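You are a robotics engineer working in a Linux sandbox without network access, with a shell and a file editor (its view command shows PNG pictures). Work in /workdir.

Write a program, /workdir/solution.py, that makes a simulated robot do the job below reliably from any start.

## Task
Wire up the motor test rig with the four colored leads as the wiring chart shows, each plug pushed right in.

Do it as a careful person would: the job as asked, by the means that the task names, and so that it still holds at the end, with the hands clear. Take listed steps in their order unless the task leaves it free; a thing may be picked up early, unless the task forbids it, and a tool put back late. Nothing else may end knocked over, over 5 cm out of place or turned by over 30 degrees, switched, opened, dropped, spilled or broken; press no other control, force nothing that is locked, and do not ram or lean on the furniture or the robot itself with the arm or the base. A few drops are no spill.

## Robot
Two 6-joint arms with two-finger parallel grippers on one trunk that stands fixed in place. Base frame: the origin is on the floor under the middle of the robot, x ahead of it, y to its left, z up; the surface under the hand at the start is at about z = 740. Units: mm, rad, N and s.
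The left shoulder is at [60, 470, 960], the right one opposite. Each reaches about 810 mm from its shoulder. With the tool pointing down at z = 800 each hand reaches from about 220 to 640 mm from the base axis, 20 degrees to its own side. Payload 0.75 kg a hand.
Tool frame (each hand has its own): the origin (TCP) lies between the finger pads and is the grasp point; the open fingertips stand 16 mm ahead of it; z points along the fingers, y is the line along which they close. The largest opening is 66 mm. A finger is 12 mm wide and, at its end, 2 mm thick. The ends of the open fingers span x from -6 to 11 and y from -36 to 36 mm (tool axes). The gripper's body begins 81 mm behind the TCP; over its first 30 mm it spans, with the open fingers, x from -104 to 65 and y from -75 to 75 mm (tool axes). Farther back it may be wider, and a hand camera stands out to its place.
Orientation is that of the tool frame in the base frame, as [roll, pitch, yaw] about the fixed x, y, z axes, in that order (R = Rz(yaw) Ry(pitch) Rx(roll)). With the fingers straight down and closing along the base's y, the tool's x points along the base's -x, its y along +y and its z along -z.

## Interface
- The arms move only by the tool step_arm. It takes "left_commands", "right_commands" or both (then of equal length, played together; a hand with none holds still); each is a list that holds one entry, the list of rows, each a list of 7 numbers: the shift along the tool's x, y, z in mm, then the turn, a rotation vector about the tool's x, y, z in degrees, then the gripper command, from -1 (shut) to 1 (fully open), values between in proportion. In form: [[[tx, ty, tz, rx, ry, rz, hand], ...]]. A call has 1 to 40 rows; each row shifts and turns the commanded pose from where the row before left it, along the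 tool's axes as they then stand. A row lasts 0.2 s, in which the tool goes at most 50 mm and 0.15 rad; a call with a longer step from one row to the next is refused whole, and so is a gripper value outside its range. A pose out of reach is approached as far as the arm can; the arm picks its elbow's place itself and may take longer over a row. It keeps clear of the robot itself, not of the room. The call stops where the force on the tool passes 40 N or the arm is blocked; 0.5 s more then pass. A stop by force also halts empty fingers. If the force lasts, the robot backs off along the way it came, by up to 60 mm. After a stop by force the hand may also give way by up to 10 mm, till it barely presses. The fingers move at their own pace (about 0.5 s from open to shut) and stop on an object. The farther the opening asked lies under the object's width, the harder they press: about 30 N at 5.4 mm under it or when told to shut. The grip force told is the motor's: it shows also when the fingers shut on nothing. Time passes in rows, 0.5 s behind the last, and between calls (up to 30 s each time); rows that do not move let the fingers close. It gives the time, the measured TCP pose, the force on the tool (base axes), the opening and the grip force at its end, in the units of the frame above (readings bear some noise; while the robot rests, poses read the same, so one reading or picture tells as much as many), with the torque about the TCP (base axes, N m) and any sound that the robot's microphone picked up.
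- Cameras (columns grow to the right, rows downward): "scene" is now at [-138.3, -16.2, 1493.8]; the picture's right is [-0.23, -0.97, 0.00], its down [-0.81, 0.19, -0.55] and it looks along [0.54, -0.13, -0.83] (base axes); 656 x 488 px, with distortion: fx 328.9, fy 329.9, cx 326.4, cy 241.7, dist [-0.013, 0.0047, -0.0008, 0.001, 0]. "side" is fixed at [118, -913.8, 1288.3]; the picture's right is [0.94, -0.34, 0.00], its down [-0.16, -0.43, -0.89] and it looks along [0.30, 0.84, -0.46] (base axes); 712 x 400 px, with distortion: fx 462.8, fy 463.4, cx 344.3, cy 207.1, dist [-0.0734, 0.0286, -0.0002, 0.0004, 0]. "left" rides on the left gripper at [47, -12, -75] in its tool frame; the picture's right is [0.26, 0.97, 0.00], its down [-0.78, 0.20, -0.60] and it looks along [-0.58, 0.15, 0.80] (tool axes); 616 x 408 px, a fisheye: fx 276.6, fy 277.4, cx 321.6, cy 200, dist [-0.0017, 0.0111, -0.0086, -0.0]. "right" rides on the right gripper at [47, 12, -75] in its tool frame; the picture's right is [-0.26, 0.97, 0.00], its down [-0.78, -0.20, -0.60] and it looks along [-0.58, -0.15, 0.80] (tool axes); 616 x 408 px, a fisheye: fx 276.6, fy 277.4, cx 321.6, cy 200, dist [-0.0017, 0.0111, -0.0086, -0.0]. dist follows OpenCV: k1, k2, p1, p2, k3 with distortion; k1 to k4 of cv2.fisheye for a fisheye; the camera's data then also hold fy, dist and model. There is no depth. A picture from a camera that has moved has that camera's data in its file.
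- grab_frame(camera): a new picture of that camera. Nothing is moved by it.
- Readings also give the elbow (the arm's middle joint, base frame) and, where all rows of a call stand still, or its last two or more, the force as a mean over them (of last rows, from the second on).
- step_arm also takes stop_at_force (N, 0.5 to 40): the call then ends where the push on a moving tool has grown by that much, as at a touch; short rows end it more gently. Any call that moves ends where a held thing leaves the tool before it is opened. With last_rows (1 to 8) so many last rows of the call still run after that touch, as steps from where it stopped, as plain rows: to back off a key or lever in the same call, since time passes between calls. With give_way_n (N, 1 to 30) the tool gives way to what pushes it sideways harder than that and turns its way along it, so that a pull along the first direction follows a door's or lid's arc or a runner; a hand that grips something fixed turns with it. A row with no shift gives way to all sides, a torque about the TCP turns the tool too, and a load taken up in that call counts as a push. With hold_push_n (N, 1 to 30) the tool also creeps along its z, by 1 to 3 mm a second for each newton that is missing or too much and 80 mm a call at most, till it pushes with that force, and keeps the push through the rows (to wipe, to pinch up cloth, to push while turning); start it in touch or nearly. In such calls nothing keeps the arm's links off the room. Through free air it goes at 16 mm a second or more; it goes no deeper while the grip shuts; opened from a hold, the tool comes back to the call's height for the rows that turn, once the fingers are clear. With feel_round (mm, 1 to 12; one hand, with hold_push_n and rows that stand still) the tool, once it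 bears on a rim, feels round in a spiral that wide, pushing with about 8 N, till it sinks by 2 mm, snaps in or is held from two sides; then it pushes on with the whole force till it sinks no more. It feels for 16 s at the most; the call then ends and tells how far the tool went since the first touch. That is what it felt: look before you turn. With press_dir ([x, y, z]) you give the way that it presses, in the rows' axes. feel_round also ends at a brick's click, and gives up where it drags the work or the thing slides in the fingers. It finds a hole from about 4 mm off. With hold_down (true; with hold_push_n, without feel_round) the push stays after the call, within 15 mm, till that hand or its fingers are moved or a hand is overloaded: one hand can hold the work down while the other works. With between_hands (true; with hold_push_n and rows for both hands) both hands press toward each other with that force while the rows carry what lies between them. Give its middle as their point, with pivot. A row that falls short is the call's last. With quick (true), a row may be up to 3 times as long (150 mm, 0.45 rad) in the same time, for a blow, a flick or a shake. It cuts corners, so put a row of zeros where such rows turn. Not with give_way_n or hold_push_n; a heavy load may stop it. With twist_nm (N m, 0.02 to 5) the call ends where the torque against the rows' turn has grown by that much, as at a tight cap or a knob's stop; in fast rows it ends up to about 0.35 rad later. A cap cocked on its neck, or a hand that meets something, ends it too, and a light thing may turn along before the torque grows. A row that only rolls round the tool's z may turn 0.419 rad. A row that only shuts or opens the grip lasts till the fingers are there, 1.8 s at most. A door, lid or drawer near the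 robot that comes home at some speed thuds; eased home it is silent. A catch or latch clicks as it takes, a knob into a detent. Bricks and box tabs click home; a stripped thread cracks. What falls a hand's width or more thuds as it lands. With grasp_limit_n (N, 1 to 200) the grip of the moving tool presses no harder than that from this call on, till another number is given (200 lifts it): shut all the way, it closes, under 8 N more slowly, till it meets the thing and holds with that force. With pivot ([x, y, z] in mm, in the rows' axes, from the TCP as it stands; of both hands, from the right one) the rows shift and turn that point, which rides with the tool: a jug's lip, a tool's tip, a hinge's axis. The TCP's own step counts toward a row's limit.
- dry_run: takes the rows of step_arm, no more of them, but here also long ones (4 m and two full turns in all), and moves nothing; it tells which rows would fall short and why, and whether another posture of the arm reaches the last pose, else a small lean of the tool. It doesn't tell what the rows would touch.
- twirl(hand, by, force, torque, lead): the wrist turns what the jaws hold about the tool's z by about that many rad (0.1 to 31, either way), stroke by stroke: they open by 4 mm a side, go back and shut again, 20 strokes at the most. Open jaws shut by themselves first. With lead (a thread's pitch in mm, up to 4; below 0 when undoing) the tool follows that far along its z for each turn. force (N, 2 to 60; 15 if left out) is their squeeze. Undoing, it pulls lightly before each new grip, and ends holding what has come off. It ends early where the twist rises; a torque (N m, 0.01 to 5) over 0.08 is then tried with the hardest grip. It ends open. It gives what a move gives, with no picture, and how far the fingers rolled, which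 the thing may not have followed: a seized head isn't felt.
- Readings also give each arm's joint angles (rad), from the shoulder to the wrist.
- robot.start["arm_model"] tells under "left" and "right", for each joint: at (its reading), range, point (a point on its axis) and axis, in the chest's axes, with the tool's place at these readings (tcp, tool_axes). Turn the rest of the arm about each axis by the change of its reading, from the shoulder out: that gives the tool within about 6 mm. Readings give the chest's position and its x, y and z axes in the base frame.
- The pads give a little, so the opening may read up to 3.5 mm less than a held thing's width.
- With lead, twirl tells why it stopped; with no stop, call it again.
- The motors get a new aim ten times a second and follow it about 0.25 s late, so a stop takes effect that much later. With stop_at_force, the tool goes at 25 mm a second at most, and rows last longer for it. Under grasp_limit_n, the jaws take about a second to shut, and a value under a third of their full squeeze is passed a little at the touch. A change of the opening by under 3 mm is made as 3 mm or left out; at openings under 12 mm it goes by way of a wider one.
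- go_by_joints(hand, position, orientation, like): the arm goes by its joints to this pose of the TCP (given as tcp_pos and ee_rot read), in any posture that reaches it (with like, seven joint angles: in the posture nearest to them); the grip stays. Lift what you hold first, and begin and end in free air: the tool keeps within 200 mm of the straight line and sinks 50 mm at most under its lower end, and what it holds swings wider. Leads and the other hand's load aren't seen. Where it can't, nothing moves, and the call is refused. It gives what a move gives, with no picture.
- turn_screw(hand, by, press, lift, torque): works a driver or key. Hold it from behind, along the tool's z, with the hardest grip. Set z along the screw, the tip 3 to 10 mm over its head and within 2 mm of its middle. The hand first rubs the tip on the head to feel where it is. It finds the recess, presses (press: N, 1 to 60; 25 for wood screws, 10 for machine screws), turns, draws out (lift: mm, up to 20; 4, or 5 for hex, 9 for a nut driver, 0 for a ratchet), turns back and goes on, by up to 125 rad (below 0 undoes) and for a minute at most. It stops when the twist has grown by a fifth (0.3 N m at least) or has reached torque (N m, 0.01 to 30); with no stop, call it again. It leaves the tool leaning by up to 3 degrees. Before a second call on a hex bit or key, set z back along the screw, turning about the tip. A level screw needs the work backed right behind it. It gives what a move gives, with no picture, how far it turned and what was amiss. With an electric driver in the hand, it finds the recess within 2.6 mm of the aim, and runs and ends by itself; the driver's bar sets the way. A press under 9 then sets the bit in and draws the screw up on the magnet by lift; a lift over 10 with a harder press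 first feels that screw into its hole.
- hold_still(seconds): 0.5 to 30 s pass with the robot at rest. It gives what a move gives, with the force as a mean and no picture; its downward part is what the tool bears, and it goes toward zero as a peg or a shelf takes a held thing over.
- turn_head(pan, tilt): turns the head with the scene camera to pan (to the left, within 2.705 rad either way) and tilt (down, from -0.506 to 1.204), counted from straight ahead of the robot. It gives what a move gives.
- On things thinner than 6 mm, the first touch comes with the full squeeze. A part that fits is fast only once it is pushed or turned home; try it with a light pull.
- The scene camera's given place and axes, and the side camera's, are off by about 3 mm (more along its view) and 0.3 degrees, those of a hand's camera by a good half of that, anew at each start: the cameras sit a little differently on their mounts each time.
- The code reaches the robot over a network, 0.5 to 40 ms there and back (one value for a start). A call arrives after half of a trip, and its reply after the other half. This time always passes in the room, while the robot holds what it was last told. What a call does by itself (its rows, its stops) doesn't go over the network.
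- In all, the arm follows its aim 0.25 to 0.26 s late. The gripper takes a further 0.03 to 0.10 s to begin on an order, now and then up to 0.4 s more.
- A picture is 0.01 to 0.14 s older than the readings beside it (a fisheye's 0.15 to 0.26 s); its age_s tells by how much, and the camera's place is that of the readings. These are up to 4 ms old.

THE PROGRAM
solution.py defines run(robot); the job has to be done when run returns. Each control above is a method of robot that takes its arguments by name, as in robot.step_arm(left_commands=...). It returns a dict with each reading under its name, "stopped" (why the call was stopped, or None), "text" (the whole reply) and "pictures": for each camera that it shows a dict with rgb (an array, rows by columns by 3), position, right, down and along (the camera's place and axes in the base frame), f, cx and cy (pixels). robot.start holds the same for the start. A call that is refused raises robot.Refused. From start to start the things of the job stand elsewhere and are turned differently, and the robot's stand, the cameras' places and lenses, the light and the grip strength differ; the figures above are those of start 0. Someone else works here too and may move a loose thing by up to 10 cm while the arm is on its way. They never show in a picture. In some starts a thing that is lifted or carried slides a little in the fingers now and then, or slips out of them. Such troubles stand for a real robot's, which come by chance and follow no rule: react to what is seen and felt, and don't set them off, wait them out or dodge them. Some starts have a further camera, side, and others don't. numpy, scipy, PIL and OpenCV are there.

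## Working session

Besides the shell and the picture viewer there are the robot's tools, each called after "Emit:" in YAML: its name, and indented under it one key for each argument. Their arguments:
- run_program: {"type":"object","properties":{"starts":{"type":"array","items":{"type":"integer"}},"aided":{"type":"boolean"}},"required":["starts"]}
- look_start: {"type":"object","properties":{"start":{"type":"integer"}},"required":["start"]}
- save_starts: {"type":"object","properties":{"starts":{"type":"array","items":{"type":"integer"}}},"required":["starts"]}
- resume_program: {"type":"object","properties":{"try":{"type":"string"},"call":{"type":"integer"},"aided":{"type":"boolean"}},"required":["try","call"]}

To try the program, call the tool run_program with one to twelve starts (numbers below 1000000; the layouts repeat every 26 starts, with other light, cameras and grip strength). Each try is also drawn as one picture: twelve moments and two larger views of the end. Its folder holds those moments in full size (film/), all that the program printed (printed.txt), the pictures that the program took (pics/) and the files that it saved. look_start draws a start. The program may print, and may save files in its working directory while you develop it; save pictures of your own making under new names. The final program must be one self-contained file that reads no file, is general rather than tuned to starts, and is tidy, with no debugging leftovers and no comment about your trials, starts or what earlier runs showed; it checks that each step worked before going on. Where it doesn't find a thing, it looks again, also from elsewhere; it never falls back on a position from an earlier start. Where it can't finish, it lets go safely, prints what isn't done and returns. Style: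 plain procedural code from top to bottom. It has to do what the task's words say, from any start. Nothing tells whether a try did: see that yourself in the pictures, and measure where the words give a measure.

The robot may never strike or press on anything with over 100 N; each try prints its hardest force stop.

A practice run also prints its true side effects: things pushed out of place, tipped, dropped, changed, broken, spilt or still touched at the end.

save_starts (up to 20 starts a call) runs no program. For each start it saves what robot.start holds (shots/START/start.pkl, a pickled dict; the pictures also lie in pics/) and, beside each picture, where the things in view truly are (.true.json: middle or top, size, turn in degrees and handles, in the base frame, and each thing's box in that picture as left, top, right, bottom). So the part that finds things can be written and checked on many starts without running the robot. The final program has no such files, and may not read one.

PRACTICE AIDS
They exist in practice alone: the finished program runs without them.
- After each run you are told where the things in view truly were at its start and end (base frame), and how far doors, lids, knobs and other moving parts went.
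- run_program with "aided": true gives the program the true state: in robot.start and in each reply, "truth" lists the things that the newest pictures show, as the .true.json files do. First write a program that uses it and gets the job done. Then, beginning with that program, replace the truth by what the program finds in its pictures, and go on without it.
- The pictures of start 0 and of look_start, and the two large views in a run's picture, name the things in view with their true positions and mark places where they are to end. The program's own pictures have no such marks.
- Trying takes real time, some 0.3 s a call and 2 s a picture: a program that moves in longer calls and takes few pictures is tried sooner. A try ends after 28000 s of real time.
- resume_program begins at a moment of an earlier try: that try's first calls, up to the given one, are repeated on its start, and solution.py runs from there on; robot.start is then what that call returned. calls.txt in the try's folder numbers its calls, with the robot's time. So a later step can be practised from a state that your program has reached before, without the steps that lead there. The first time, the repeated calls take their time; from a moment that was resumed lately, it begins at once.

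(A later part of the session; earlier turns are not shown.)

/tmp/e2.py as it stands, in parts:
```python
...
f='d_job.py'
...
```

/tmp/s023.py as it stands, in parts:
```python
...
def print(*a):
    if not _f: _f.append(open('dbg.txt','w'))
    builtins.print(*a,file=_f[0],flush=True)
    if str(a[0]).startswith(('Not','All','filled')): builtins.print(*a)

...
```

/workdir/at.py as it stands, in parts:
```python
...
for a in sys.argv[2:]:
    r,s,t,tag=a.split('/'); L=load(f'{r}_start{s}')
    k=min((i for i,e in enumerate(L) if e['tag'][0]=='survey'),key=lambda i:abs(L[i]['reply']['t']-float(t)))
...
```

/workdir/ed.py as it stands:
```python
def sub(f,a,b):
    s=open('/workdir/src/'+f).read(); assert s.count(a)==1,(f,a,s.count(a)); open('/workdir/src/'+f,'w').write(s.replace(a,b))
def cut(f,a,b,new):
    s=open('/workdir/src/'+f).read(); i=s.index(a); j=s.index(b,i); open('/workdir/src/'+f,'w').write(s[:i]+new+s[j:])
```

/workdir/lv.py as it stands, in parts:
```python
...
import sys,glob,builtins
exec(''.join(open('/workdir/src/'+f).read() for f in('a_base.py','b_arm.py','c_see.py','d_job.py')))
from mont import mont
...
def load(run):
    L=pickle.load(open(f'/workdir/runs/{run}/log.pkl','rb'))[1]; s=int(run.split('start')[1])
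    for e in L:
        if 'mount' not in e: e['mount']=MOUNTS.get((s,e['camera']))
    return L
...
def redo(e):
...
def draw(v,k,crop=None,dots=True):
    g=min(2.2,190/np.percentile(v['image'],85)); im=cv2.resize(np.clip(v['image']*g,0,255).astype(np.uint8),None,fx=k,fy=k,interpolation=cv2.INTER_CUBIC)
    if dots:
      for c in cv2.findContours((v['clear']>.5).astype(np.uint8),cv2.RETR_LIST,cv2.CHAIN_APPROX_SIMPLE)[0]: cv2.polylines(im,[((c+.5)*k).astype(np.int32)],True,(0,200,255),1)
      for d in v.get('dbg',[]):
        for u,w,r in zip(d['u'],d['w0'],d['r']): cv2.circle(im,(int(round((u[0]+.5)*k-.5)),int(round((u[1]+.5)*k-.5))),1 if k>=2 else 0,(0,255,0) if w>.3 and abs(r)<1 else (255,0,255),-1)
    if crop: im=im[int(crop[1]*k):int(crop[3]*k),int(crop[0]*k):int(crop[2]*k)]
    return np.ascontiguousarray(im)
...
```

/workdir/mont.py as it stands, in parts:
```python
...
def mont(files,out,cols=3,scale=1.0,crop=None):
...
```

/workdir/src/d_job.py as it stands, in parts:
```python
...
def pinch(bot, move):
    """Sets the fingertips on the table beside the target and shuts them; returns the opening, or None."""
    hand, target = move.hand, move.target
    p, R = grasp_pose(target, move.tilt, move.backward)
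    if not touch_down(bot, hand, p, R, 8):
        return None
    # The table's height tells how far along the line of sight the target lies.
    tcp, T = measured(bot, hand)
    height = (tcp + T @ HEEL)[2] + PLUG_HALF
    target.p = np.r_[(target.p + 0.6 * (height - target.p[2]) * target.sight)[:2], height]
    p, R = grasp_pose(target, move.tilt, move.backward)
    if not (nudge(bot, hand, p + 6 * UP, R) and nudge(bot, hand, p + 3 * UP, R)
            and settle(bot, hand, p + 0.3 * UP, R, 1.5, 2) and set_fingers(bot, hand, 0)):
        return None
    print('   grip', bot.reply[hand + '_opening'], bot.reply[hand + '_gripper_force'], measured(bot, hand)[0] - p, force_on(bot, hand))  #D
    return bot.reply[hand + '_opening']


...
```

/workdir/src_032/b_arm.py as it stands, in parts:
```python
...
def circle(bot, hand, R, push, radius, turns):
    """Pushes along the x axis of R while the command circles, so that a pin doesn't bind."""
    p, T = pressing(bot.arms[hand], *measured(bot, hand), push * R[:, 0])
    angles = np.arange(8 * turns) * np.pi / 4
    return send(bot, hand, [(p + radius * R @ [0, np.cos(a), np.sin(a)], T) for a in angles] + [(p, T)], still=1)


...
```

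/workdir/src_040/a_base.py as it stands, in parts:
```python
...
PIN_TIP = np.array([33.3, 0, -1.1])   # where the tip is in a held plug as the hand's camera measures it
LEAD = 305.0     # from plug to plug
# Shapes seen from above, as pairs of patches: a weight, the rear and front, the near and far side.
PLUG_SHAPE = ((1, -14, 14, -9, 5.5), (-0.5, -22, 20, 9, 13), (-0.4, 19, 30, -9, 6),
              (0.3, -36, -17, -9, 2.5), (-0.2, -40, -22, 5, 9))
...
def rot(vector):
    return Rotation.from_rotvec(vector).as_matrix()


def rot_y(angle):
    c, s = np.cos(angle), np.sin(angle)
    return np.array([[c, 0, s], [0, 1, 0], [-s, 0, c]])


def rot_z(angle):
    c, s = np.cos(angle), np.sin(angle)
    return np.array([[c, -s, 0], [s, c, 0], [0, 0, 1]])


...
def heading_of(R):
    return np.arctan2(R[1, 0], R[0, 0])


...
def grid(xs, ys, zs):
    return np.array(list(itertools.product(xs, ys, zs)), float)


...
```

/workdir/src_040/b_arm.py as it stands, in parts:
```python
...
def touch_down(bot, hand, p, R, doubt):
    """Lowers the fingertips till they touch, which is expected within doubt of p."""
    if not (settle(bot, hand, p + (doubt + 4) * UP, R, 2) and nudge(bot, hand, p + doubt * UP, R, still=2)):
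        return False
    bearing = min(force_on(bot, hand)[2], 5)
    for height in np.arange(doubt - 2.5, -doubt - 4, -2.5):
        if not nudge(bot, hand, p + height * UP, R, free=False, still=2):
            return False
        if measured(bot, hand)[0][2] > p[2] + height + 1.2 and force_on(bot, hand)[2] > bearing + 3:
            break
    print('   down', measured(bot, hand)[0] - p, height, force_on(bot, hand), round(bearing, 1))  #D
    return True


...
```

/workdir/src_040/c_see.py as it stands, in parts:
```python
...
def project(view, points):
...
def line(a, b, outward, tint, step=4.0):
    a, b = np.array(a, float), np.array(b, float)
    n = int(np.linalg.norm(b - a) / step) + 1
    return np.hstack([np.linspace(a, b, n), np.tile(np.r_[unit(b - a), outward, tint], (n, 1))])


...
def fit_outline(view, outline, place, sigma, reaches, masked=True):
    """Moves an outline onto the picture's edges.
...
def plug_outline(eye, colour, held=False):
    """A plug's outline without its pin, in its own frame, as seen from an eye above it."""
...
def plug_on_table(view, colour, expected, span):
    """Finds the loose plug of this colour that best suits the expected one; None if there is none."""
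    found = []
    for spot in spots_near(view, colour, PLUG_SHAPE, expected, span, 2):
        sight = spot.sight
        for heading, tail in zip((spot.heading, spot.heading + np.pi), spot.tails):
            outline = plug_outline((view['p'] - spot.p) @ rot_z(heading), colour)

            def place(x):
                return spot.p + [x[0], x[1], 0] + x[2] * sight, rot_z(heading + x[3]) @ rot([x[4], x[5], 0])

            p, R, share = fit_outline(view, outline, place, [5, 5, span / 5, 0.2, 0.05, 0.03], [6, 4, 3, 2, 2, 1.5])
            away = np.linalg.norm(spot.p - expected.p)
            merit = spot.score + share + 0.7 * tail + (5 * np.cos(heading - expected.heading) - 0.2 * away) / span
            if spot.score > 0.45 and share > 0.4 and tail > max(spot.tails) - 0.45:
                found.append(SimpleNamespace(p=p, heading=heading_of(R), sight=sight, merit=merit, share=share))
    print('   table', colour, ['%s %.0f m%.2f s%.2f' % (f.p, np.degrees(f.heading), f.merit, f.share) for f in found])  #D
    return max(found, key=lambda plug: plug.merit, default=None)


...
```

View /workdir/v/a.png

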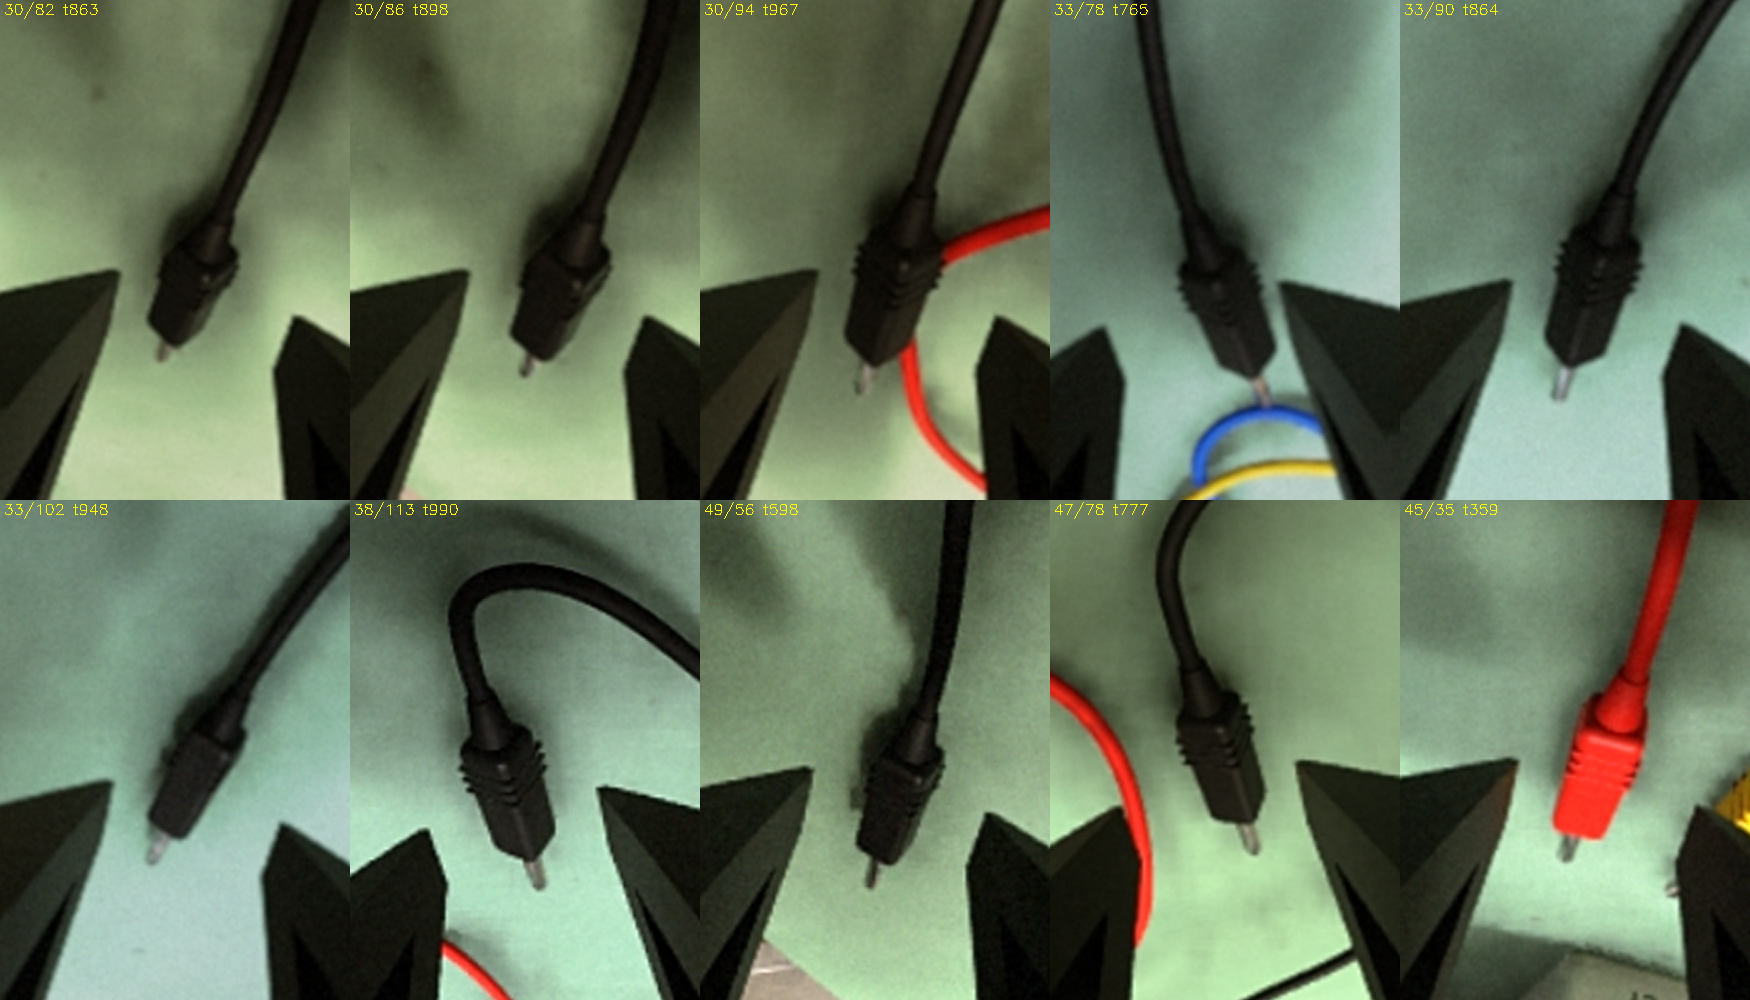

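```bash
cd /workdir && python - <<'E'
from ed import *
# deeper touch-down
sub('b_arm.py',"for height in np.arange(doubt - 2.5, -doubt - 4, -2.5):","for height in np.arange(doubt - 2.5, -24, -2.5):")
sub('b_arm.py','''"""Lowers the fingertips till they touch, which is expected within doubt of p."""''','''"""Lowers the fingertips till they touch, which is expected near p and at most doubt above it."""''')
sub('d_job.py','''    target.p = np.r_[(target.p + 0.6 * (height - target.p[2]) * target.sight)[:2], height]
''','''    rise = height - target.p[2]
    target.p = np.r_[(target.p + (rise - 0.4 * np.clip(rise, -6, 6)) * target.sight)[:2], height]
''')
# roll hypotheses
cut('c_see.py',"        for heading, tail in zip((spot.heading, spot.heading + np.pi), spot.tails):","    print('   table'",'''        for (heading, tail), roll in itertools.product(zip((spot.heading, spot.heading + np.pi), spot.tails), ROLLS):
            if spot.score < 0.45 or tail < max(spot.tails) - 0.45:
                continue
            Q = rot([roll, 0, 0])
            outline = plug_outline((view['p'] - spot.p) @ rot_z(heading) @ Q, colour)

            def place(x):
                return spot.p + [x[0], x[1], 0] + x[2] * sight, rot_z(heading + x[3]) @ rot([x[4], x[5], 0]) @ Q

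            sigma = [5, 5, span / 5, 0.2, 0.05, 0.03] if roll == 0 else [5, 5, span / 5, 0.2, 0.15, 0.1]
            p, R, share = fit_outline(view, outline, place, sigma, [6, 4, 3, 2, 2, 1.5])
            unlike = (0.2 * np.linalg.norm(spot.p - expected.p) - 5 * np.cos(heading - expected.heading)) / span
            merit = spot.score + share + 0.7 * tail - unlike - 0.15 * (roll != 0)
            if share > 0.4:
                found.append(SimpleNamespace(p=p, heading=heading_of(R), sight=sight, merit=merit, share=share))
                found[-1].roll = roll  #D
    found = sorted(found, key=lambda f: -f.merit)[:3]  #D
''')
sub('c_see.py',"['%s %.0f m%.2f s%.2f' % (f.p, np.degrees(f.heading), f.merit, f.share) for f in found]","['%s %.0f m%.2f s%.2f r%.1f' % (f.p, np.degrees(f.heading), f.merit, f.share, f.roll) for f in found]")
sub('a_base.py',"LEAD = 305.0     # from plug to plug\n","LEAD = 305.0     # from plug to plug\nROLLS = (0, 0.55, -0.55)   # a twisted cable can tip its plug onto an edge\n")
E
cat > rt.py <<'E'
"table fits, flat only vs with rolls"
from lv import *
import lv,io,contextlib,multiprocessing as mpr
def one(run):
    L=load(run); o=[]
    for i,e in enumerate(L):
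        if e['tag'][0]!='near' or L[i+1 if i+1<len(L) else i]['tag'][0]=='near': continue
        r=[]
        for R in ((0,),(0,.55,-.55)):
            lv.ROLLS=R
            with contextlib.redirect_stdout(io.StringIO()): r.append(redo(e)[1])
        a,b=r
        if b is None or a is None or b.roll!=0: o.append(f"{run}/{i} {e['tag'][1]} "+' -> '.join('None' if f is None else '%s %.0f s%.2f r%.1f'%(f.p,np.degrees(f.heading),f.share,f.roll) for f in r))
    return '\n'.join(o)
with mpr.Pool(2) as P:
    for r in P.imap(one,[d[5:] for d in sorted(glob.glob('runs/040_start*'))]):
        if r: print(r)
E
time python rt.py
```

```text
040_start27/90 black [260.   18.2 748.6] -78 s0.65 r0.0 -> [259.5  18.6 747.7] -79 s0.83 r-0.6
040_start30/56 yellow [ 271.1 -136.5  759.5] 129 s0.55 r0.0 -> [ 264.7 -127.1  751.2] 127 s0.89 r0.6
040_start30/86 black [281.6 -59.3 741.1] -121 s0.64 r0.0 -> [281.3 -61.6 739.1] -120 s0.91 r0.6
040_start30/94 black [318.5  49.3 741.8] -100 s0.45 r0.0 -> [320.4  50.  741.9] -103 s0.92 r0.6
040_start30/106 black [318.7  57.3 744.8] -105 s0.49 r0.0 -> [319.1  53.2 740. ] -104 s0.91 r-0.6
040_start30/110 black [317.2  58.8 746.6] -108 s0.49 r0.0 -> [316.9  53.1 740.6] -107 s0.94 r-0.6
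040_start32/44 red [ 431.3 -140.9  756.4] -61 s0.51 r0.0 -> [ 430.9 -142.4  749. ] -62 s0.96 r0.6
040_start33/65 black [297.   74.6 758. ] 57 s0.73 r0.0 -> [298.4  77.8 755.3] 59 s0.95 r0.6
040_start33/90 black [322.4  45.9 750.5] -63 s0.57 r0.0 -> [324.3  44.7 746.5] -61 s0.91 r-0.6
040_start33/94 black None -> [322.1  43.8 749. ] -64 s0.89 r0.6
040_start35/56 yellow [264.3  30.8 739.6] 102 s0.60 r0.0 -> [263.6  34.2 736.6] 103 s0.93 r0.6
040_start38/113 black [294.8  42.  749.2] 28 s0.58 r0.0 -> [297.   41.9 746. ] 26 s0.91 r0.6
040_start38/117 black [294.8  43.  749.3] 28 s0.56 r0.0 -> [297.   43.  745.9] 27 s0.91 r0.6
040_start38/133 black [313.8 -22.8 752.4] -6 s0.55 r0.0 -> [321.7 -25.3 745.3] -8 s0.96 r0.6
040_start41/54 black [286.9  50.2 748.7] -125 s0.76 r0.0 -> [283.9  43.6 742.2] -124 s0.96 r-0.6
040_start41/76 yellow [297.6 -40.7 757.1] 114 s0.60 r0.0 -> [296.9 -38.2 754.6] 115 s0.96 r0.6
040_start45/95 yellow [333.   46.9 748.6] 118 s0.55 r0.0 -> [333.5  48.2 746.3] 116 s0.85 r0.6
040_start45/99 yellow [316.1 -38.1 749.7] -23 s0.47 r0.0 -> [320.4 -38.5 745.1] -22 s0.98 r-0.6
040_start47/78 black [356.9  84.6 758.8] 63 s0.58 r0.0 -> [358.   85.1 754.6] 61 s0.73 r-0.6
040_start47/82 black [355.3  81.9 759.6] 64 s0.65 r0.0 -> [358.7  86.3 753. ] 62 s0.93 r0.6
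040_start47/90 black [352.6 122.  748.9] -8 s0.71 r0.0 -> [355.  122.4 745.7] -7 s0.95 r0.6
040_start49/56 black [315.1 112.9 759. ] -130 s0.51 r0.0 -> [315.6 112.1 757.3] -128 s0.74 r0.6
040_start49/60 black [305.2 102.1 750. ] -132 s0.50 r0.0 -> [302.3  97.6 746.5] -132 s0.91 r0.6
real	0m27.637s
user	0m47.935s
sys	0m3.580s
```

```bash
cd /workdir && python - <<'E'
from ed import *
sub('a_base.py',"ROLLS = (0, 0.55, -0.55)   # a twisted cable can tip its plug onto an edge\n","LEANS = ((0, 0), (0.55, 0.05), (-0.55, 0.05), (0, 0.3), (0.55, 0.3), (-0.55, 0.3))   # roll and pitch that a cable can give its plug\n")
sub('c_see.py',"for (heading, tail), roll in itertools.product(zip((spot.heading, spot.heading + np.pi), spot.tails), ROLLS):","for (heading, tail), (roll, pitch) in itertools.product(zip((spot.heading, spot.heading + np.pi), spot.tails), LEANS):")
sub('c_see.py',"Q = rot([roll, 0, 0])\n            outline = plug_outline((view['p'] - spot.p)","Q = rot_y(pitch) @ rot([roll, 0, 0])\n            outline = plug_outline((view['p'] - spot.p)")
sub('c_see.py',"if roll == 0 else [5, 5, span / 5, 0.2, 0.15, 0.1]","if pitch == 0 else [5, 5, span / 5, 0.2, 0.15, 0.1]")
sub('c_see.py',"- 0.15 * (roll != 0)","- 0.12 * (pitch > 0) - 0.2 * pitch")
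sub('c_see.py',"found[-1].roll = roll  #D","found[-1].roll, found[-1].pitch = roll, -R[2, 0]  #D")
sub('c_see.py',"r%.1f' % (f.p, np.degrees(f.heading), f.merit, f.share, f.roll)","r%.1f p%.2f' % (f.p, np.degrees(f.heading), f.merit, f.share, f.roll, f.pitch)")
E
sed -i "s/for R in ((0,),(0,.55,-.55)):/for R in (LEANS[:3],LEANS):/; s/lv.ROLLS=R/lv.LEANS=R/; s/b.roll!=0/abs(b.pitch-a.pitch)>.01 or b.share<.7/; s/r%.1f'%(f.p,np.degrees(f.heading),f.share,f.roll)/r%.1f p%.2f'%(f.p,np.degrees(f.heading),f.share,f.roll,f.pitch)/" rt.py; time python rt.py
```

```text
040_start27/14 red [389.8  65.7 744.3] -62 s0.65 r0.0 p-0.00 -> [389.8  65.7 744.3] -62 s0.65 r0.0 p-0.00
040_start27/77 black [ 390.1 -364.6  743.8] -3 s0.67 r0.0 p0.00 -> [ 390.1 -364.6  743.8] -3 s0.67 r0.0 p0.00
040_start27/90 black [260.   18.2 748.6] -78 s0.65 r0.0 p-0.00 -> [260.   18.2 748.6] -78 s0.65 r0.0 p-0.00
040_start30/82 black [286.6 -39.  751.6] -115 s0.65 r0.0 p-0.00 -> [286.6 -39.  751.6] -115 s0.65 r0.0 p-0.00
040_start30/118 black [317.4  70.6 751.9] -104 s0.64 r0.0 p0.00 -> [317.4  70.6 751.9] -104 s0.64 r0.0 p0.00
040_start32/48 red [430.2 -50.2 744.5] -48 s0.69 r0.0 p-0.00 -> [430.2 -50.2 744.5] -48 s0.69 r0.0 p-0.00
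040_start32/93 black [425.5 -92.8 743.1] -74 s0.56 r0.0 p-0.00 -> [424.9 -91.6 743.7] -67 s0.78 r0.0 p0.30
040_start33/106 black [299.4 129.4 755.8] -77 s0.73 r0.6 p0.13 -> [299.  131.8 758.5] -75 s0.87 r0.6 p0.19
040_start35/12 blue [ 329.6 -113.2  747.1] -32 s0.69 r0.0 p-0.00 -> [ 329.6 -113.2  747.1] -32 s0.69 r0.0 p-0.00
040_start35/66 black [ 356.2 -254.   744.8] 6 s0.61 r0.0 p-0.00 -> [ 356.2 -254.   744.8] 6 s0.61 r0.0 p-0.00
040_start35/79 black [243.9  98.3 747.6] -100 s0.56 r0.0 p-0.00 -> [243.9  98.3 747.6] -100 s0.56 r0.0 p-0.00
040_start38/109 black [288.  -54.9 758.2] -115 s0.49 r0.0 p-0.00 -> [289.6 -52.4 757.7] -114 s0.76 r0.0 p0.27
040_start45/73 black [333.3 165.2 744.7] -114 s0.69 r0.0 p0.00 -> [333.3 165.2 744.7] -114 s0.69 r0.0 p0.00
040_start47/82 black [355.3  81.9 759.6] 64 s0.65 r0.0 p0.00 -> [355.3  81.9 759.6] 64 s0.65 r0.0 p0.00
040_start49/82 yellow [323.8   2.6 753.7] 121 s0.62 r0.0 p0.00 -> [323.8   2.6 753.7] 121 s0.62 r0.0 p0.00
real	0m33.042s
user	0m59.515s
sys	0m3.157s
```

```bash
cd /workdir && cat > nv.py <<'E'
"python nv.py RUN/S/i .. best table fit drawn"
from lv import *
import io,contextlib
ims=[]
for a in sys.argv[1:]:
    r,s,i=a.split('/'); e=load(f'{r}_start{s}')[int(i)]
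    with contextlib.redirect_stdout(io.StringIO()): v,o=redo(e)
    v['dbg']=[]; x=315 if e['camera']=='left' else 325; k=2.5
    im=draw(v,k,None,False)
    if o:
        R=rot_z(o.heading)@rot_y(o.pitch)@rot([o.roll,0,0])
        for y,z in((1,1),(1,-1),(-1,-1),(-1,1)):
            u=(project(v,o.p+grid([-15,15],[5*y],[5*z])@R.T)+.5)*k; cv2.line(im,tuple(u[0].astype(int)),tuple(u[1].astype(int)),(0,255,255),1)
        u=(project(v,o.p+grid([-33,33],[0],[0])@R.T)+.5)*k
        for q in u: cv2.circle(im,tuple(q.astype(int)),3,(255,0,255),1)
    im=np.ascontiguousarray(im[int(40*k):int(200*k),int((x-55)*k):int((x+55)*k)]); cv2.putText(im,a,(3,14),0,.5,(255,255,0),1); ims.append(im)
mont(ims,'/workdir/v/a.png',6)
E
python nv.py 040/27/77 040/27/90 040/30/82 040/30/118 040/33/78 040/33/102 040/35/12 040/35/66 040/35/79 040/45/73 040/47/82 040/49/82
```

```text
(no output)
```

View /workdir/v/a.png

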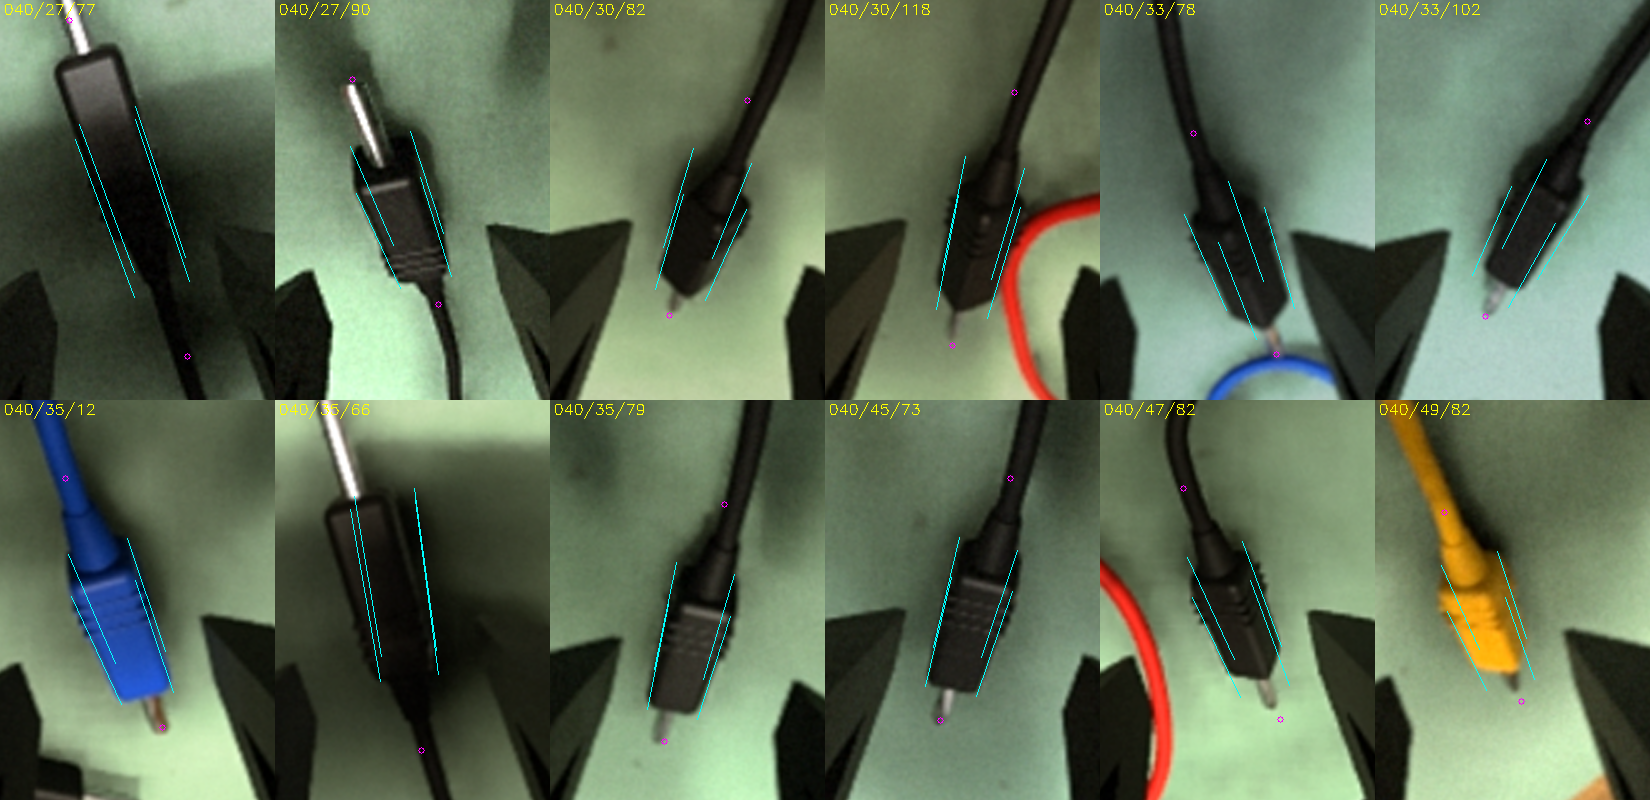

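```bash
cd /workdir && wc -l src/*.py && cat src/a_base.py src/b_arm.py
```

```text
  173 src/a_base.py
  236 src/b_arm.py
  468 src/c_see.py
  931 src/d_job.py
 1808 total
"""Wires up the motor test rig as its wiring chart shows.

The head camera reads the chart and finds the three boxes and the loose plugs. Each plug is
taken by the hand that reaches it, or laid down for the other hand, aimed at its socket with
the hand's camera and pushed straight in till it snaps. Units: mm, rad and N.
"""
import functools
import itertools
from collections import Counter
from types import SimpleNamespace
import pickle  #D

import cv2
import numpy as np
from scipy.ndimage import gaussian_filter1d
from scipy.sparse.csgraph import dijkstra
from scipy.spatial import cKDTree
from scipy.spatial.transform import Rotation
np.set_printoptions(precision=1, suppress=True, linewidth=200)  #D
LOG, TAG, NUDGES = [], [None], []  #D

TABLE = 740.0
UP = np.array([0, 0, 1.0])
HANDS = {'left': 1, 'right': -1}
OTHER = {'left': 'right', 'right': 'left'}

# Weights of red, green and blue under which a thing is brighter than what surrounds it.
BRIGHT = np.array([0.3, 0.5, 0.2])
PALE = np.array([0, 0.5, 0.5])
TINT = {'red': np.array([0.7, -0.7, 0]), 'blue': np.array([-0.6, 0, 0.6]),
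        'yellow': np.array([0.6, 0, -0.6]), 'black': -BRIGHT}
# By what shares a thin cable changes the mat's red, green and blue.
SHADE = {'red': np.array([0.05, -0.32, -0.34]), 'blue': np.array([-0.43, -0.34, -0.09]),
         'yellow': np.array([0.24, 0.04, -0.18]), 'black': np.array([-0.45, -0.42, -0.45])}

# A box's frame lies at the foot of the middle of its face: x into the box, y left, z up.
# The sockets are listed from left to right, as on the chart: y, radius and tint of the disc.
BOXES = {
    'supply': dict(half=65, foot=-0.5, top=108.8, height=112,
                   sockets={'-': (22, 9.9, -BRIGHT), '+': (-22, 9.45, TINT['red'])}),
    'controller': dict(half=100, foot=1.0, top=82.2, height=98,
                       sockets={'IN+': (72, 9.45, TINT['red']), 'IN-': (28, 9.9, -BRIGHT),
                                'OUT A': (-28, 9.3, BRIGHT), 'OUT B': (-72, 9.3, BRIGHT)}),
    'motor': dict(half=65, foot=2.6, top=70.6, height=132,
                  sockets={'M1': (22, 9.4, PALE), 'M2': (-22, 9.4, PALE)}),
}
BOX_DEPTH = 130
SOCKET_HEIGHT = 40.0
SOCKETS = [(box, label) for box in BOXES for label in BOXES[box]['sockets']]

# A plug's frame lies in the middle of its square body, with x along the pin.
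PLUG_HALF = 5.5
PLUG_FRONT = 15.0
PIN = 18.0
PIN_TIP = np.array([33.3, 0, -1.1])   # where the tip is in a held plug as the hand's camera measures it
LEAD = 305.0     # from plug to plug
LEANS = ((0, 0), (0.55, 0.05), (-0.55, 0.05), (0, 0.3), (0.55, 0.3), (-0.55, 0.3))   # roll and pitch that a cable can give its plug
# Shapes seen from above, as pairs of patches: a weight, the rear and front, the near and far side.
PLUG_SHAPE = ((1, -14, 14, -9, 5.5), (-0.5, -22, 20, 9, 13), (-0.4, 19, 30, -9, 6),
              (0.3, -36, -17, -9, 2.5), (-0.2, -40, -22, 5, 9))
CABLE_SHAPE = ((1, -13, 13, -9, 2), (-1, -16, 16, 5, 10))

# The edges of a finger that its hand's camera sees, from the pad: two ends and the outward direction.
FINGER_EDGES = np.array([[(9.55, 4.15, 11.6), (14.55, 14.85, -13.1), (1, 1, 0)],
                         [(6.7, 0, 16.1), (0.3, -0.1, 15.95), (0, -1, 0)],
                         [(-2.9, 0.45, 10.4), (-14.45, 3.65, -21.4), (0, -1, 0)]])

JOINT_STIFFNESS = np.array([148, 230, 350, 65, 200, 10.0])   # N m per rad
# By how much each joint's command leads it once it moves backward or forward, with the arm drawn in.
JOINT_LEAD = np.array([[-3, 7.5, -6.5, -2, -5, -2], [3, 18.5, 6.5, 2, 1, 2]]) * 1e-3
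LEAD_SPREAD = np.array([1.5, 7, 3, 2, 2, 2]) * 1e-3
TRUNK = (170, 875)   # how far forward and up the robot's own body reaches
HEEL = np.array([9, 0, 16.0])   # the edge of the fingertips that is lowest when they tilt forward
OPEN = 26.0      # opening of the fingers around a plug
HELD = 10.0      # opening read with a plug between the fingers
HOVER = 115.0    # distance from which a plug is first looked at
OVER_SOCKET = np.array([-50, 0, 125.0])   # place of the hand from which it sees a box's face


# ---------------------------------------------------------------- geometry

def rot(vector):
    return Rotation.from_rotvec(vector).as_matrix()


def rot_y(angle):
    c, s = np.cos(angle), np.sin(angle)
    return np.array([[c, 0, s], [0, 1, 0], [-s, 0, c]])


def rot_z(angle):
    c, s = np.cos(angle), np.sin(angle)
    return np.array([[c, -s, 0], [s, c, 0], [0, 0, 1]])


def rotvec(R):
    return Rotation.from_matrix(R).as_rotvec()


def heading_of(R):
    return np.arctan2(R[1, 0], R[0, 0])


def wrap(angle):
    return (angle + np.pi) % (2 * np.pi) - np.pi


def unit(v):
    return v / (np.linalg.norm(v, axis=-1, keepdims=True) + 1e-9)


def ramp(value, low, high):
    return np.clip((value - low) / (high - low), 0, 1)


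def grid(xs, ys, zs):
    return np.array(list(itertools.product(xs, ys, zs)), float)


def tool_axes(heading, tilt, roll=0.0):
    """Fingers down, then tilted forward, rolled about the forward line and turned to heading."""
    c, s = np.cos(roll), np.sin(roll)
    return rot_z(heading) @ np.array([[1, 0, 0], [0, c, -s], [0, s, c]]) @ rot_y(np.pi - tilt)


def tool_angles(R):
    heading, roll, pitch = Rotation.from_matrix(R @ rot_y(np.pi)).as_euler('ZXY')
    return np.array([heading, -pitch, roll])


def socket_offset(socket):
    return np.array([0, BOXES[socket[0]]['sockets'][socket[1]][0], SOCKET_HEIGHT])


def socket_pose(rig, socket):
    p, R = rig.boxes[socket[0]]
    return p + R @ socket_offset(socket), R


def free_sockets(rig, colour):
    return [socket for socket in rig.wiring[colour] if socket not in rig.filled]


def blocks_of(rig):
    """The boxes, the supply's knob and the plugs that are in: a box's name and two corners in its frame."""
    blocks = [(name, (0, -b['half'], 0), (BOX_DEPTH, b['half'], b['height'])) for name, b in BOXES.items()]
    blocks.append(('supply', (-12, -52, 80), (0, -28, 104)))
    return blocks + [(s[0], socket_offset(s) - (45, 6, 6), socket_offset(s) + (0, 6, 6)) for s in rig.filled]


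def finger_points(opening, side):
    """Points on the outline of one finger, in the tool's frame."""
    points = []
    for up in np.linspace(0, 96, 9):
        wide = min(5 + 0.38 * up, 27)
        inner, outer = opening / 2 + 0.11 * up, opening / 2 + min(2 + 0.5 * up, 30)
        points += [grid([2.5 - wide, 2.5, 2.5 + wide], [side * inner], [17 - up]),
                   grid([2.5 - 0.7 * wide, 2.5, 2.5 + 0.7 * wide], [side * outer], [17 - up])]
    return np.vstack(points)


HAND_POINTS = np.vstack([
    finger_points(OPEN, 1), finger_points(OPEN, -1),
    grid([-30, 30], np.linspace(-75, 75, 9), [-81]),
    grid(np.linspace(-115, -40, 5), [-22, 0, 22], [-85]),
    grid([45, 65], [-22, 0, 22], [-65])])
WRIST_POINTS = np.vstack([
    grid([-30, 30], np.linspace(-75, 75, 7), [-110]),
    grid(np.linspace(-115, -40, 4), [-22, 22], [-140]),
    grid([-30, 30], [-30, 30], [-140, -170, -200, -230])])
HAND_CORNERS = np.vstack([grid([-30, 30], [-75, 75], [-85]), grid([65], [-22, 22], [-85])])
HAND_AND_PLUG_POINTS = np.vstack([HAND_POINTS, grid([-34, -20, 25], [0], [12, 34])])


# ---------------------------------------------------------------- the arms

def make_arm(start, hand):
    model = start['arm_model'][hand]
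    points = np.array(model['point'] + [model['tcp']]) @ np.array(start['chest axes'])
    shoulder, elbow, wrist, tcp = points[[1, 3, 5, 7]] + start['chest position']
    return SimpleNamespace(
        shoulder=shoulder, links=np.linalg.norm([elbow - shoulder, wrist - elbow, tcp - wrist], axis=1),
        lead=JOINT_LEAD.copy(), command=None, camera=None, grip=1.0, parked=False)


def joints_for(arm, p, R):
    """Waist, shoulder, elbow, forearm roll, wrist pitch and wrist roll for a pose of the tool."""
    upper, fore, tool = arm.links
    w = p - tool * R[:, 2] - arm.shoulder
    waist = np.arctan2(w[1], w[0])
    elbow = np.arccos(np.clip((w @ w - upper ** 2 - fore ** 2) / (2 * upper * fore), -1, 1))
    shoulder = (np.arctan2(np.hypot(w[0], w[1]), w[2])
                - np.arctan2(fore * np.sin(elbow), upper + fore * np.cos(elbow)))
    M = (rot_z(waist) @ rot_y(shoulder + elbow)).T @ R
    return np.array([waist, shoulder, elbow, np.arctan2(M[1, 2], M[0, 2]),
                     np.arccos(np.clip(M[2, 2], -1, 1)), np.arctan2(M[2, 1], -M[2, 0])])


def pose_for(arm, q):
    upper = rot_z(q[0]) @ rot_y(q[1])
    fore = upper @ rot_y(q[2])
    tool = fore @ rot_z(q[3]) @ rot_y(q[4]) @ rot_z(q[5])
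    return arm.shoulder + arm.links @ np.array([upper[:, 2], fore[:, 2], tool[:, 2]]), tool


def leads_at(arm, q):
    """The joints' leads in a posture: the shoulder's sag and friction grow as the arm reaches out."""
    out = arm.links[:2] @ np.sin([q[1], q[1] + q[2]])
    return arm.lead - np.outer([87e-6 * out, 17e-6 * out], np.eye(6)[1])


def spring_for(arm, q, force):
    """By how much the joints' commands have to be wound up for a force at the tool."""
    levers = np.array([pose_for(arm, q + d)[0] - pose_for(arm, q)[0] for d in 1e-5 * np.eye(6)]) * 100
    return levers @ force / JOINT_STIFFNESS


def pressing(arm, p, R, force):
    """The command with which the tool, held at this pose, presses with about this force."""
    q = joints_for(arm, p, R)
    leads, spring = leads_at(arm, q), spring_for(arm, q, force)
    return pose_for(arm, q + spring + np.clip(np.mean(leads, 0) + spring, *leads))


def leeway(arm, p, R):
    """How far a pose is from the arm's limits, its singular postures and the trunk; below 0 it won't do."""
    q = joints_for(arm, p, R)
    reach = np.linalg.norm(p - arm.links[2] * R[:, 2] - arm.shoulder)
    off_trunk = ((p + HAND_CORNERS @ R.T)[:, ::2] - TRUNK).max(1).min()
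    return min((arm.links[0] + arm.links[1] - 14 - reach) / 100, (reach - 190) / 100, off_trunk / 100,
               1.35 - q[1], q[4] - 0.2, 2.0 - q[4], max(1.6 - abs(q[3]), -0.01), 2.1 - abs(q[3]), 2.9 - abs(q[5]))


def clearance(rig, p, R, points=HAND_POINTS):
    """Distance from the hand to the things of the rig and to the chart behind it."""
    blocks = blocks_of(rig) + [('controller', (210, -250, 0), (400, 250, 400))]
    placed = points @ R.T + p
    local = {name: (placed - at) @ axes for name, (at, axes) in rig.boxes.items()}
    least = np.inf
    for name, low, high in blocks:
        out = np.maximum(low - local[name], local[name] - high)
        inside = np.minimum(out.max(1), 0)
        least = min(least, (np.linalg.norm(np.maximum(out, 0), axis=1) + inside).min())
    return least


def body_of(arm, p, R):
    """Points on the hand, the wrist and the forearm for a pose of the tool."""
    q = joints_for(arm, p, R)
    fore = rot_z(q[0]) @ rot_y(q[1] + q[2])
    forearm = grid([-25, 25], [-25, 25], np.linspace(0, -arm.links[1], 8)) @ fore.T - arm.links[2] * R[:, 2]
    return p + np.vstack([np.vstack([HAND_POINTS, WRIST_POINTS]) @ R.T, forearm])


def measured(bot, hand):
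    return (np.array(bot.reply[hand + '_tcp_pos'], float),
            Rotation.from_euler('xyz', bot.reply[hand + '_ee_rot']).as_matrix())


def force_on(bot, hand):
    return np.array(bot.reply.get(hand + '_mean force', bot.reply[hand + '_contact_force']))


def holds_plug(bot, hand):
    return bot.arms[hand].grip < -0.9 and bot.reply[hand + '_opening'] > HELD - 3


def note(bot, reply):
    bot.reply = reply
    bot.snaps += 'snap' in reply['text']
    bot.pops += 'pop' in reply['text']


def send(bot, hand, poses, still=0, step=35.0, **options):
    """Commands the tool through the poses, then rests; False if the robot stopped on the way."""
    arm = bot.arms[hand]
    arm.parked = False
    track = [arm.command]
    for p, R in poses:
        p0, R0 = track[-1]
        turn = rotvec(R0.T @ R)
        n = int(np.ceil(max(np.linalg.norm(p - p0) / step, np.linalg.norm(turn) / 0.13, 0.5)))
        track += [(p0 + (p - p0) * i / n, R0 @ rot(turn * i / n)) for i in range(1, n + 1)]
    track += [track[-1]] * still
    for first in range(0, len(track) - 1, 40):
        part = track[first:first + 41]
        rows = [np.r_[(p - p0) @ R0, np.degrees(rotvec(R0.T @ R)), arm.grip].tolist()
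                for (p0, R0), (p, R) in zip(part, part[1:])]
        note(bot, bot.robot.step_arm(**{hand + '_commands': [rows]}, **options))
        arm.command = part[-1]
        extra = [l for l in bot.reply['text'].split('\n') if not l.startswith(('left', 'right', 'chest', 'head ', 't:', 'stops so'))]  #D
        if extra: print('   !', hand, round(bot.reply['t']), [e[:200] for e in extra])  #D
        if bot.reply['stopped']:
            arm.command = measured(bot, hand)
            return False
    return True


def set_fingers(bot, hand, opening):
    bot.arms[hand].grip = opening / 33 - 1
    return send(bot, hand, [], still=4)


def nudge(bot, hand, p, R, free=True, still=0):
    """A short, exact move: each joint's command leads by what its friction takes, as learnt in free air."""
    arm = bot.arms[hand]
    now, goal = joints_for(arm, *measured(bot, hand)), joints_for(arm, p, R)
    way, (low, high) = wrap(goal - now), leads_at(arm, goal)
    resting = np.clip(wrap(joints_for(arm, *arm.command) - now), 0.85 * low + 0.15 * high, 0.15 * low + 0.85 * high)
    lead = np.where(way > 0.001, high, np.where(way < -0.001, low, resting))
    done = send(bot, hand, [pose_for(arm, goal + lead)], still, step=20)
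    if done and free:
        short = wrap(goal - joints_for(arm, *measured(bot, hand)))
        usual = np.clip(short, -0.015, 0.015)
        change = arm.lead - JOINT_LEAD + usual * (np.abs(way) > 0.001) * np.where([way < 0, way > 0], 0.75, 0.5)
        bias = np.clip(np.mean(change, 0), -0.016, 0.016)
        spread = np.clip((change[1] - change[0]) / 2, -LEAD_SPREAD, LEAD_SPREAD)
        arm.lead = JOINT_LEAD + bias + np.outer([-1, 1], spread)
        # What friction can't explain is a command that the robot has cut short at the end of its reach.
        arm.command = pose_for(arm, goal + lead - (short - usual) - (np.mean(change, 0) - bias))
    NUDGES.append((hand, free, way, wrap(goal - joints_for(arm, *measured(bot, hand))), measured(bot, hand)[0] - p, arm.lead - JOINT_LEAD))  #D
    return done


def settle(bot, hand, p, R, within=1.5, tries=3):
    for _ in range(tries):
        if not nudge(bot, hand, p, R):
            return False
        miss = np.linalg.norm(measured(bot, hand)[0] - p)
        if miss < within:
            break
    return miss < 12


def touch_down(bot, hand, p, R, doubt):
    """Lowers the fingertips till they touch, which is expected near p and at most doubt above it."""
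    if not (settle(bot, hand, p + (doubt + 4) * UP, R, 2) and nudge(bot, hand, p + doubt * UP, R, still=2)):
        return False
    bearing = min(force_on(bot, hand)[2], 5)
    for height in np.arange(doubt - 2.5, -24, -2.5):
        if not nudge(bot, hand, p + height * UP, R, free=False, still=2):
            return False
        if measured(bot, hand)[0][2] > p[2] + height + 1.2 and force_on(bot, hand)[2] > bearing + 3:
            break
    print('   down', measured(bot, hand)[0] - p, height, force_on(bot, hand), round(bearing, 1))  #D
    return True


def press_through(bot, hand, poses, force):
    """Leads the tool through close-set poses while it presses with a force."""
    arm = bot.arms[hand]
    track = np.array([joints_for(arm, *pose) for pose in poses])
    low, high = leads_at(arm, track[0])
    leads = (high + low) / 2 + (high - low) / 2 * np.tanh(np.diff(track, axis=0) / 0.0006)
    aims = track + np.vstack([leads[:1], leads]) + spring_for(arm, track[0], force)
    return send(bot, hand, [pose_for(arm, aim) for aim in aims], step=45)


def path_through(stations):
    """Close-set poses through stations given as x, y, z, heading, tilt and roll."""
    poses = []
    for a, b in zip(stations, stations[1:]):
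        n = int(np.ceil(max(np.linalg.norm((b - a)[:3]) / 32, np.linalg.norm((b - a)[3:]) / 0.11) - 0.01))
        poses += [(s[:3], tool_axes(*s[3:])) for s in np.linspace(a, b, n + 1)[1:]]
    return poses


def travel(bot, rig, hand, p, R):
    """Goes to a pose in free air by the lowest way that keeps off the boxes and the arm's limits."""
    arm = bot.arms[hand]
    points = HAND_AND_PLUG_POINTS if holds_plug(bot, hand) else HAND_POINTS
    other = cKDTree(body_of(bot.arms[OTHER[hand]], *measured(bot, OTHER[hand])))

    def station(p, R):
        angles, waist = tool_angles(R), joints_for(arm, p, R)[0]
        return np.r_[p, waist + wrap(angles[0] - waist), angles[1:]]

    def margin(p, R):
        apart = other.query(body_of(arm, p, R))[0].min()
        return min(leeway(arm, p, R) + 0.05, (clearance(rig, p, R, points) - 18) / 100, (apart - 50) / 100)

    begin, end = station(*arm.command), station(p, R)
    enough = min(0, margin(*arm.command), margin(p, R)) - 0.01
    best = None
    for height, tilt in itertools.product((85, 130, 185, 240), (None, 0.15, 0.0, 0.4)):
        over = np.array([begin, end])
        over[:, 2] = np.maximum(over[:, 2], TABLE + height)
        middle = [] if tilt is None else [np.r_[np.mean(over, 0)[:4], tilt, 0]]
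        poses = path_through([begin, over[0], *middle, over[1], end]) or [(p, R)]
        worst = min(margin(*pose) for pose in poses)
        if best is None or worst > best[0]:
            best = worst, poses
        if worst >= enough:
            break
    if best[0] < enough or height > 130 or tilt is not None: print('   path', hand, round(best[0], 2), round(enough, 2), height, tilt)  #D
    return send(bot, hand, best[1])


def park(bot, rig, hand):
    """Takes the hand out of the head camera's view and out of the other hand's way."""
    arm = bot.arms[hand]
    if arm.parked:
        return
    pose = np.array([290, 430 * HANDS[hand], 1000.0]), tool_axes(0, 0.1)
    if rig.boxes:
        arm.parked = travel(bot, rig, hand, *pose)
    else:
        arm.parked = send(bot, hand, [pose], step=45)
```

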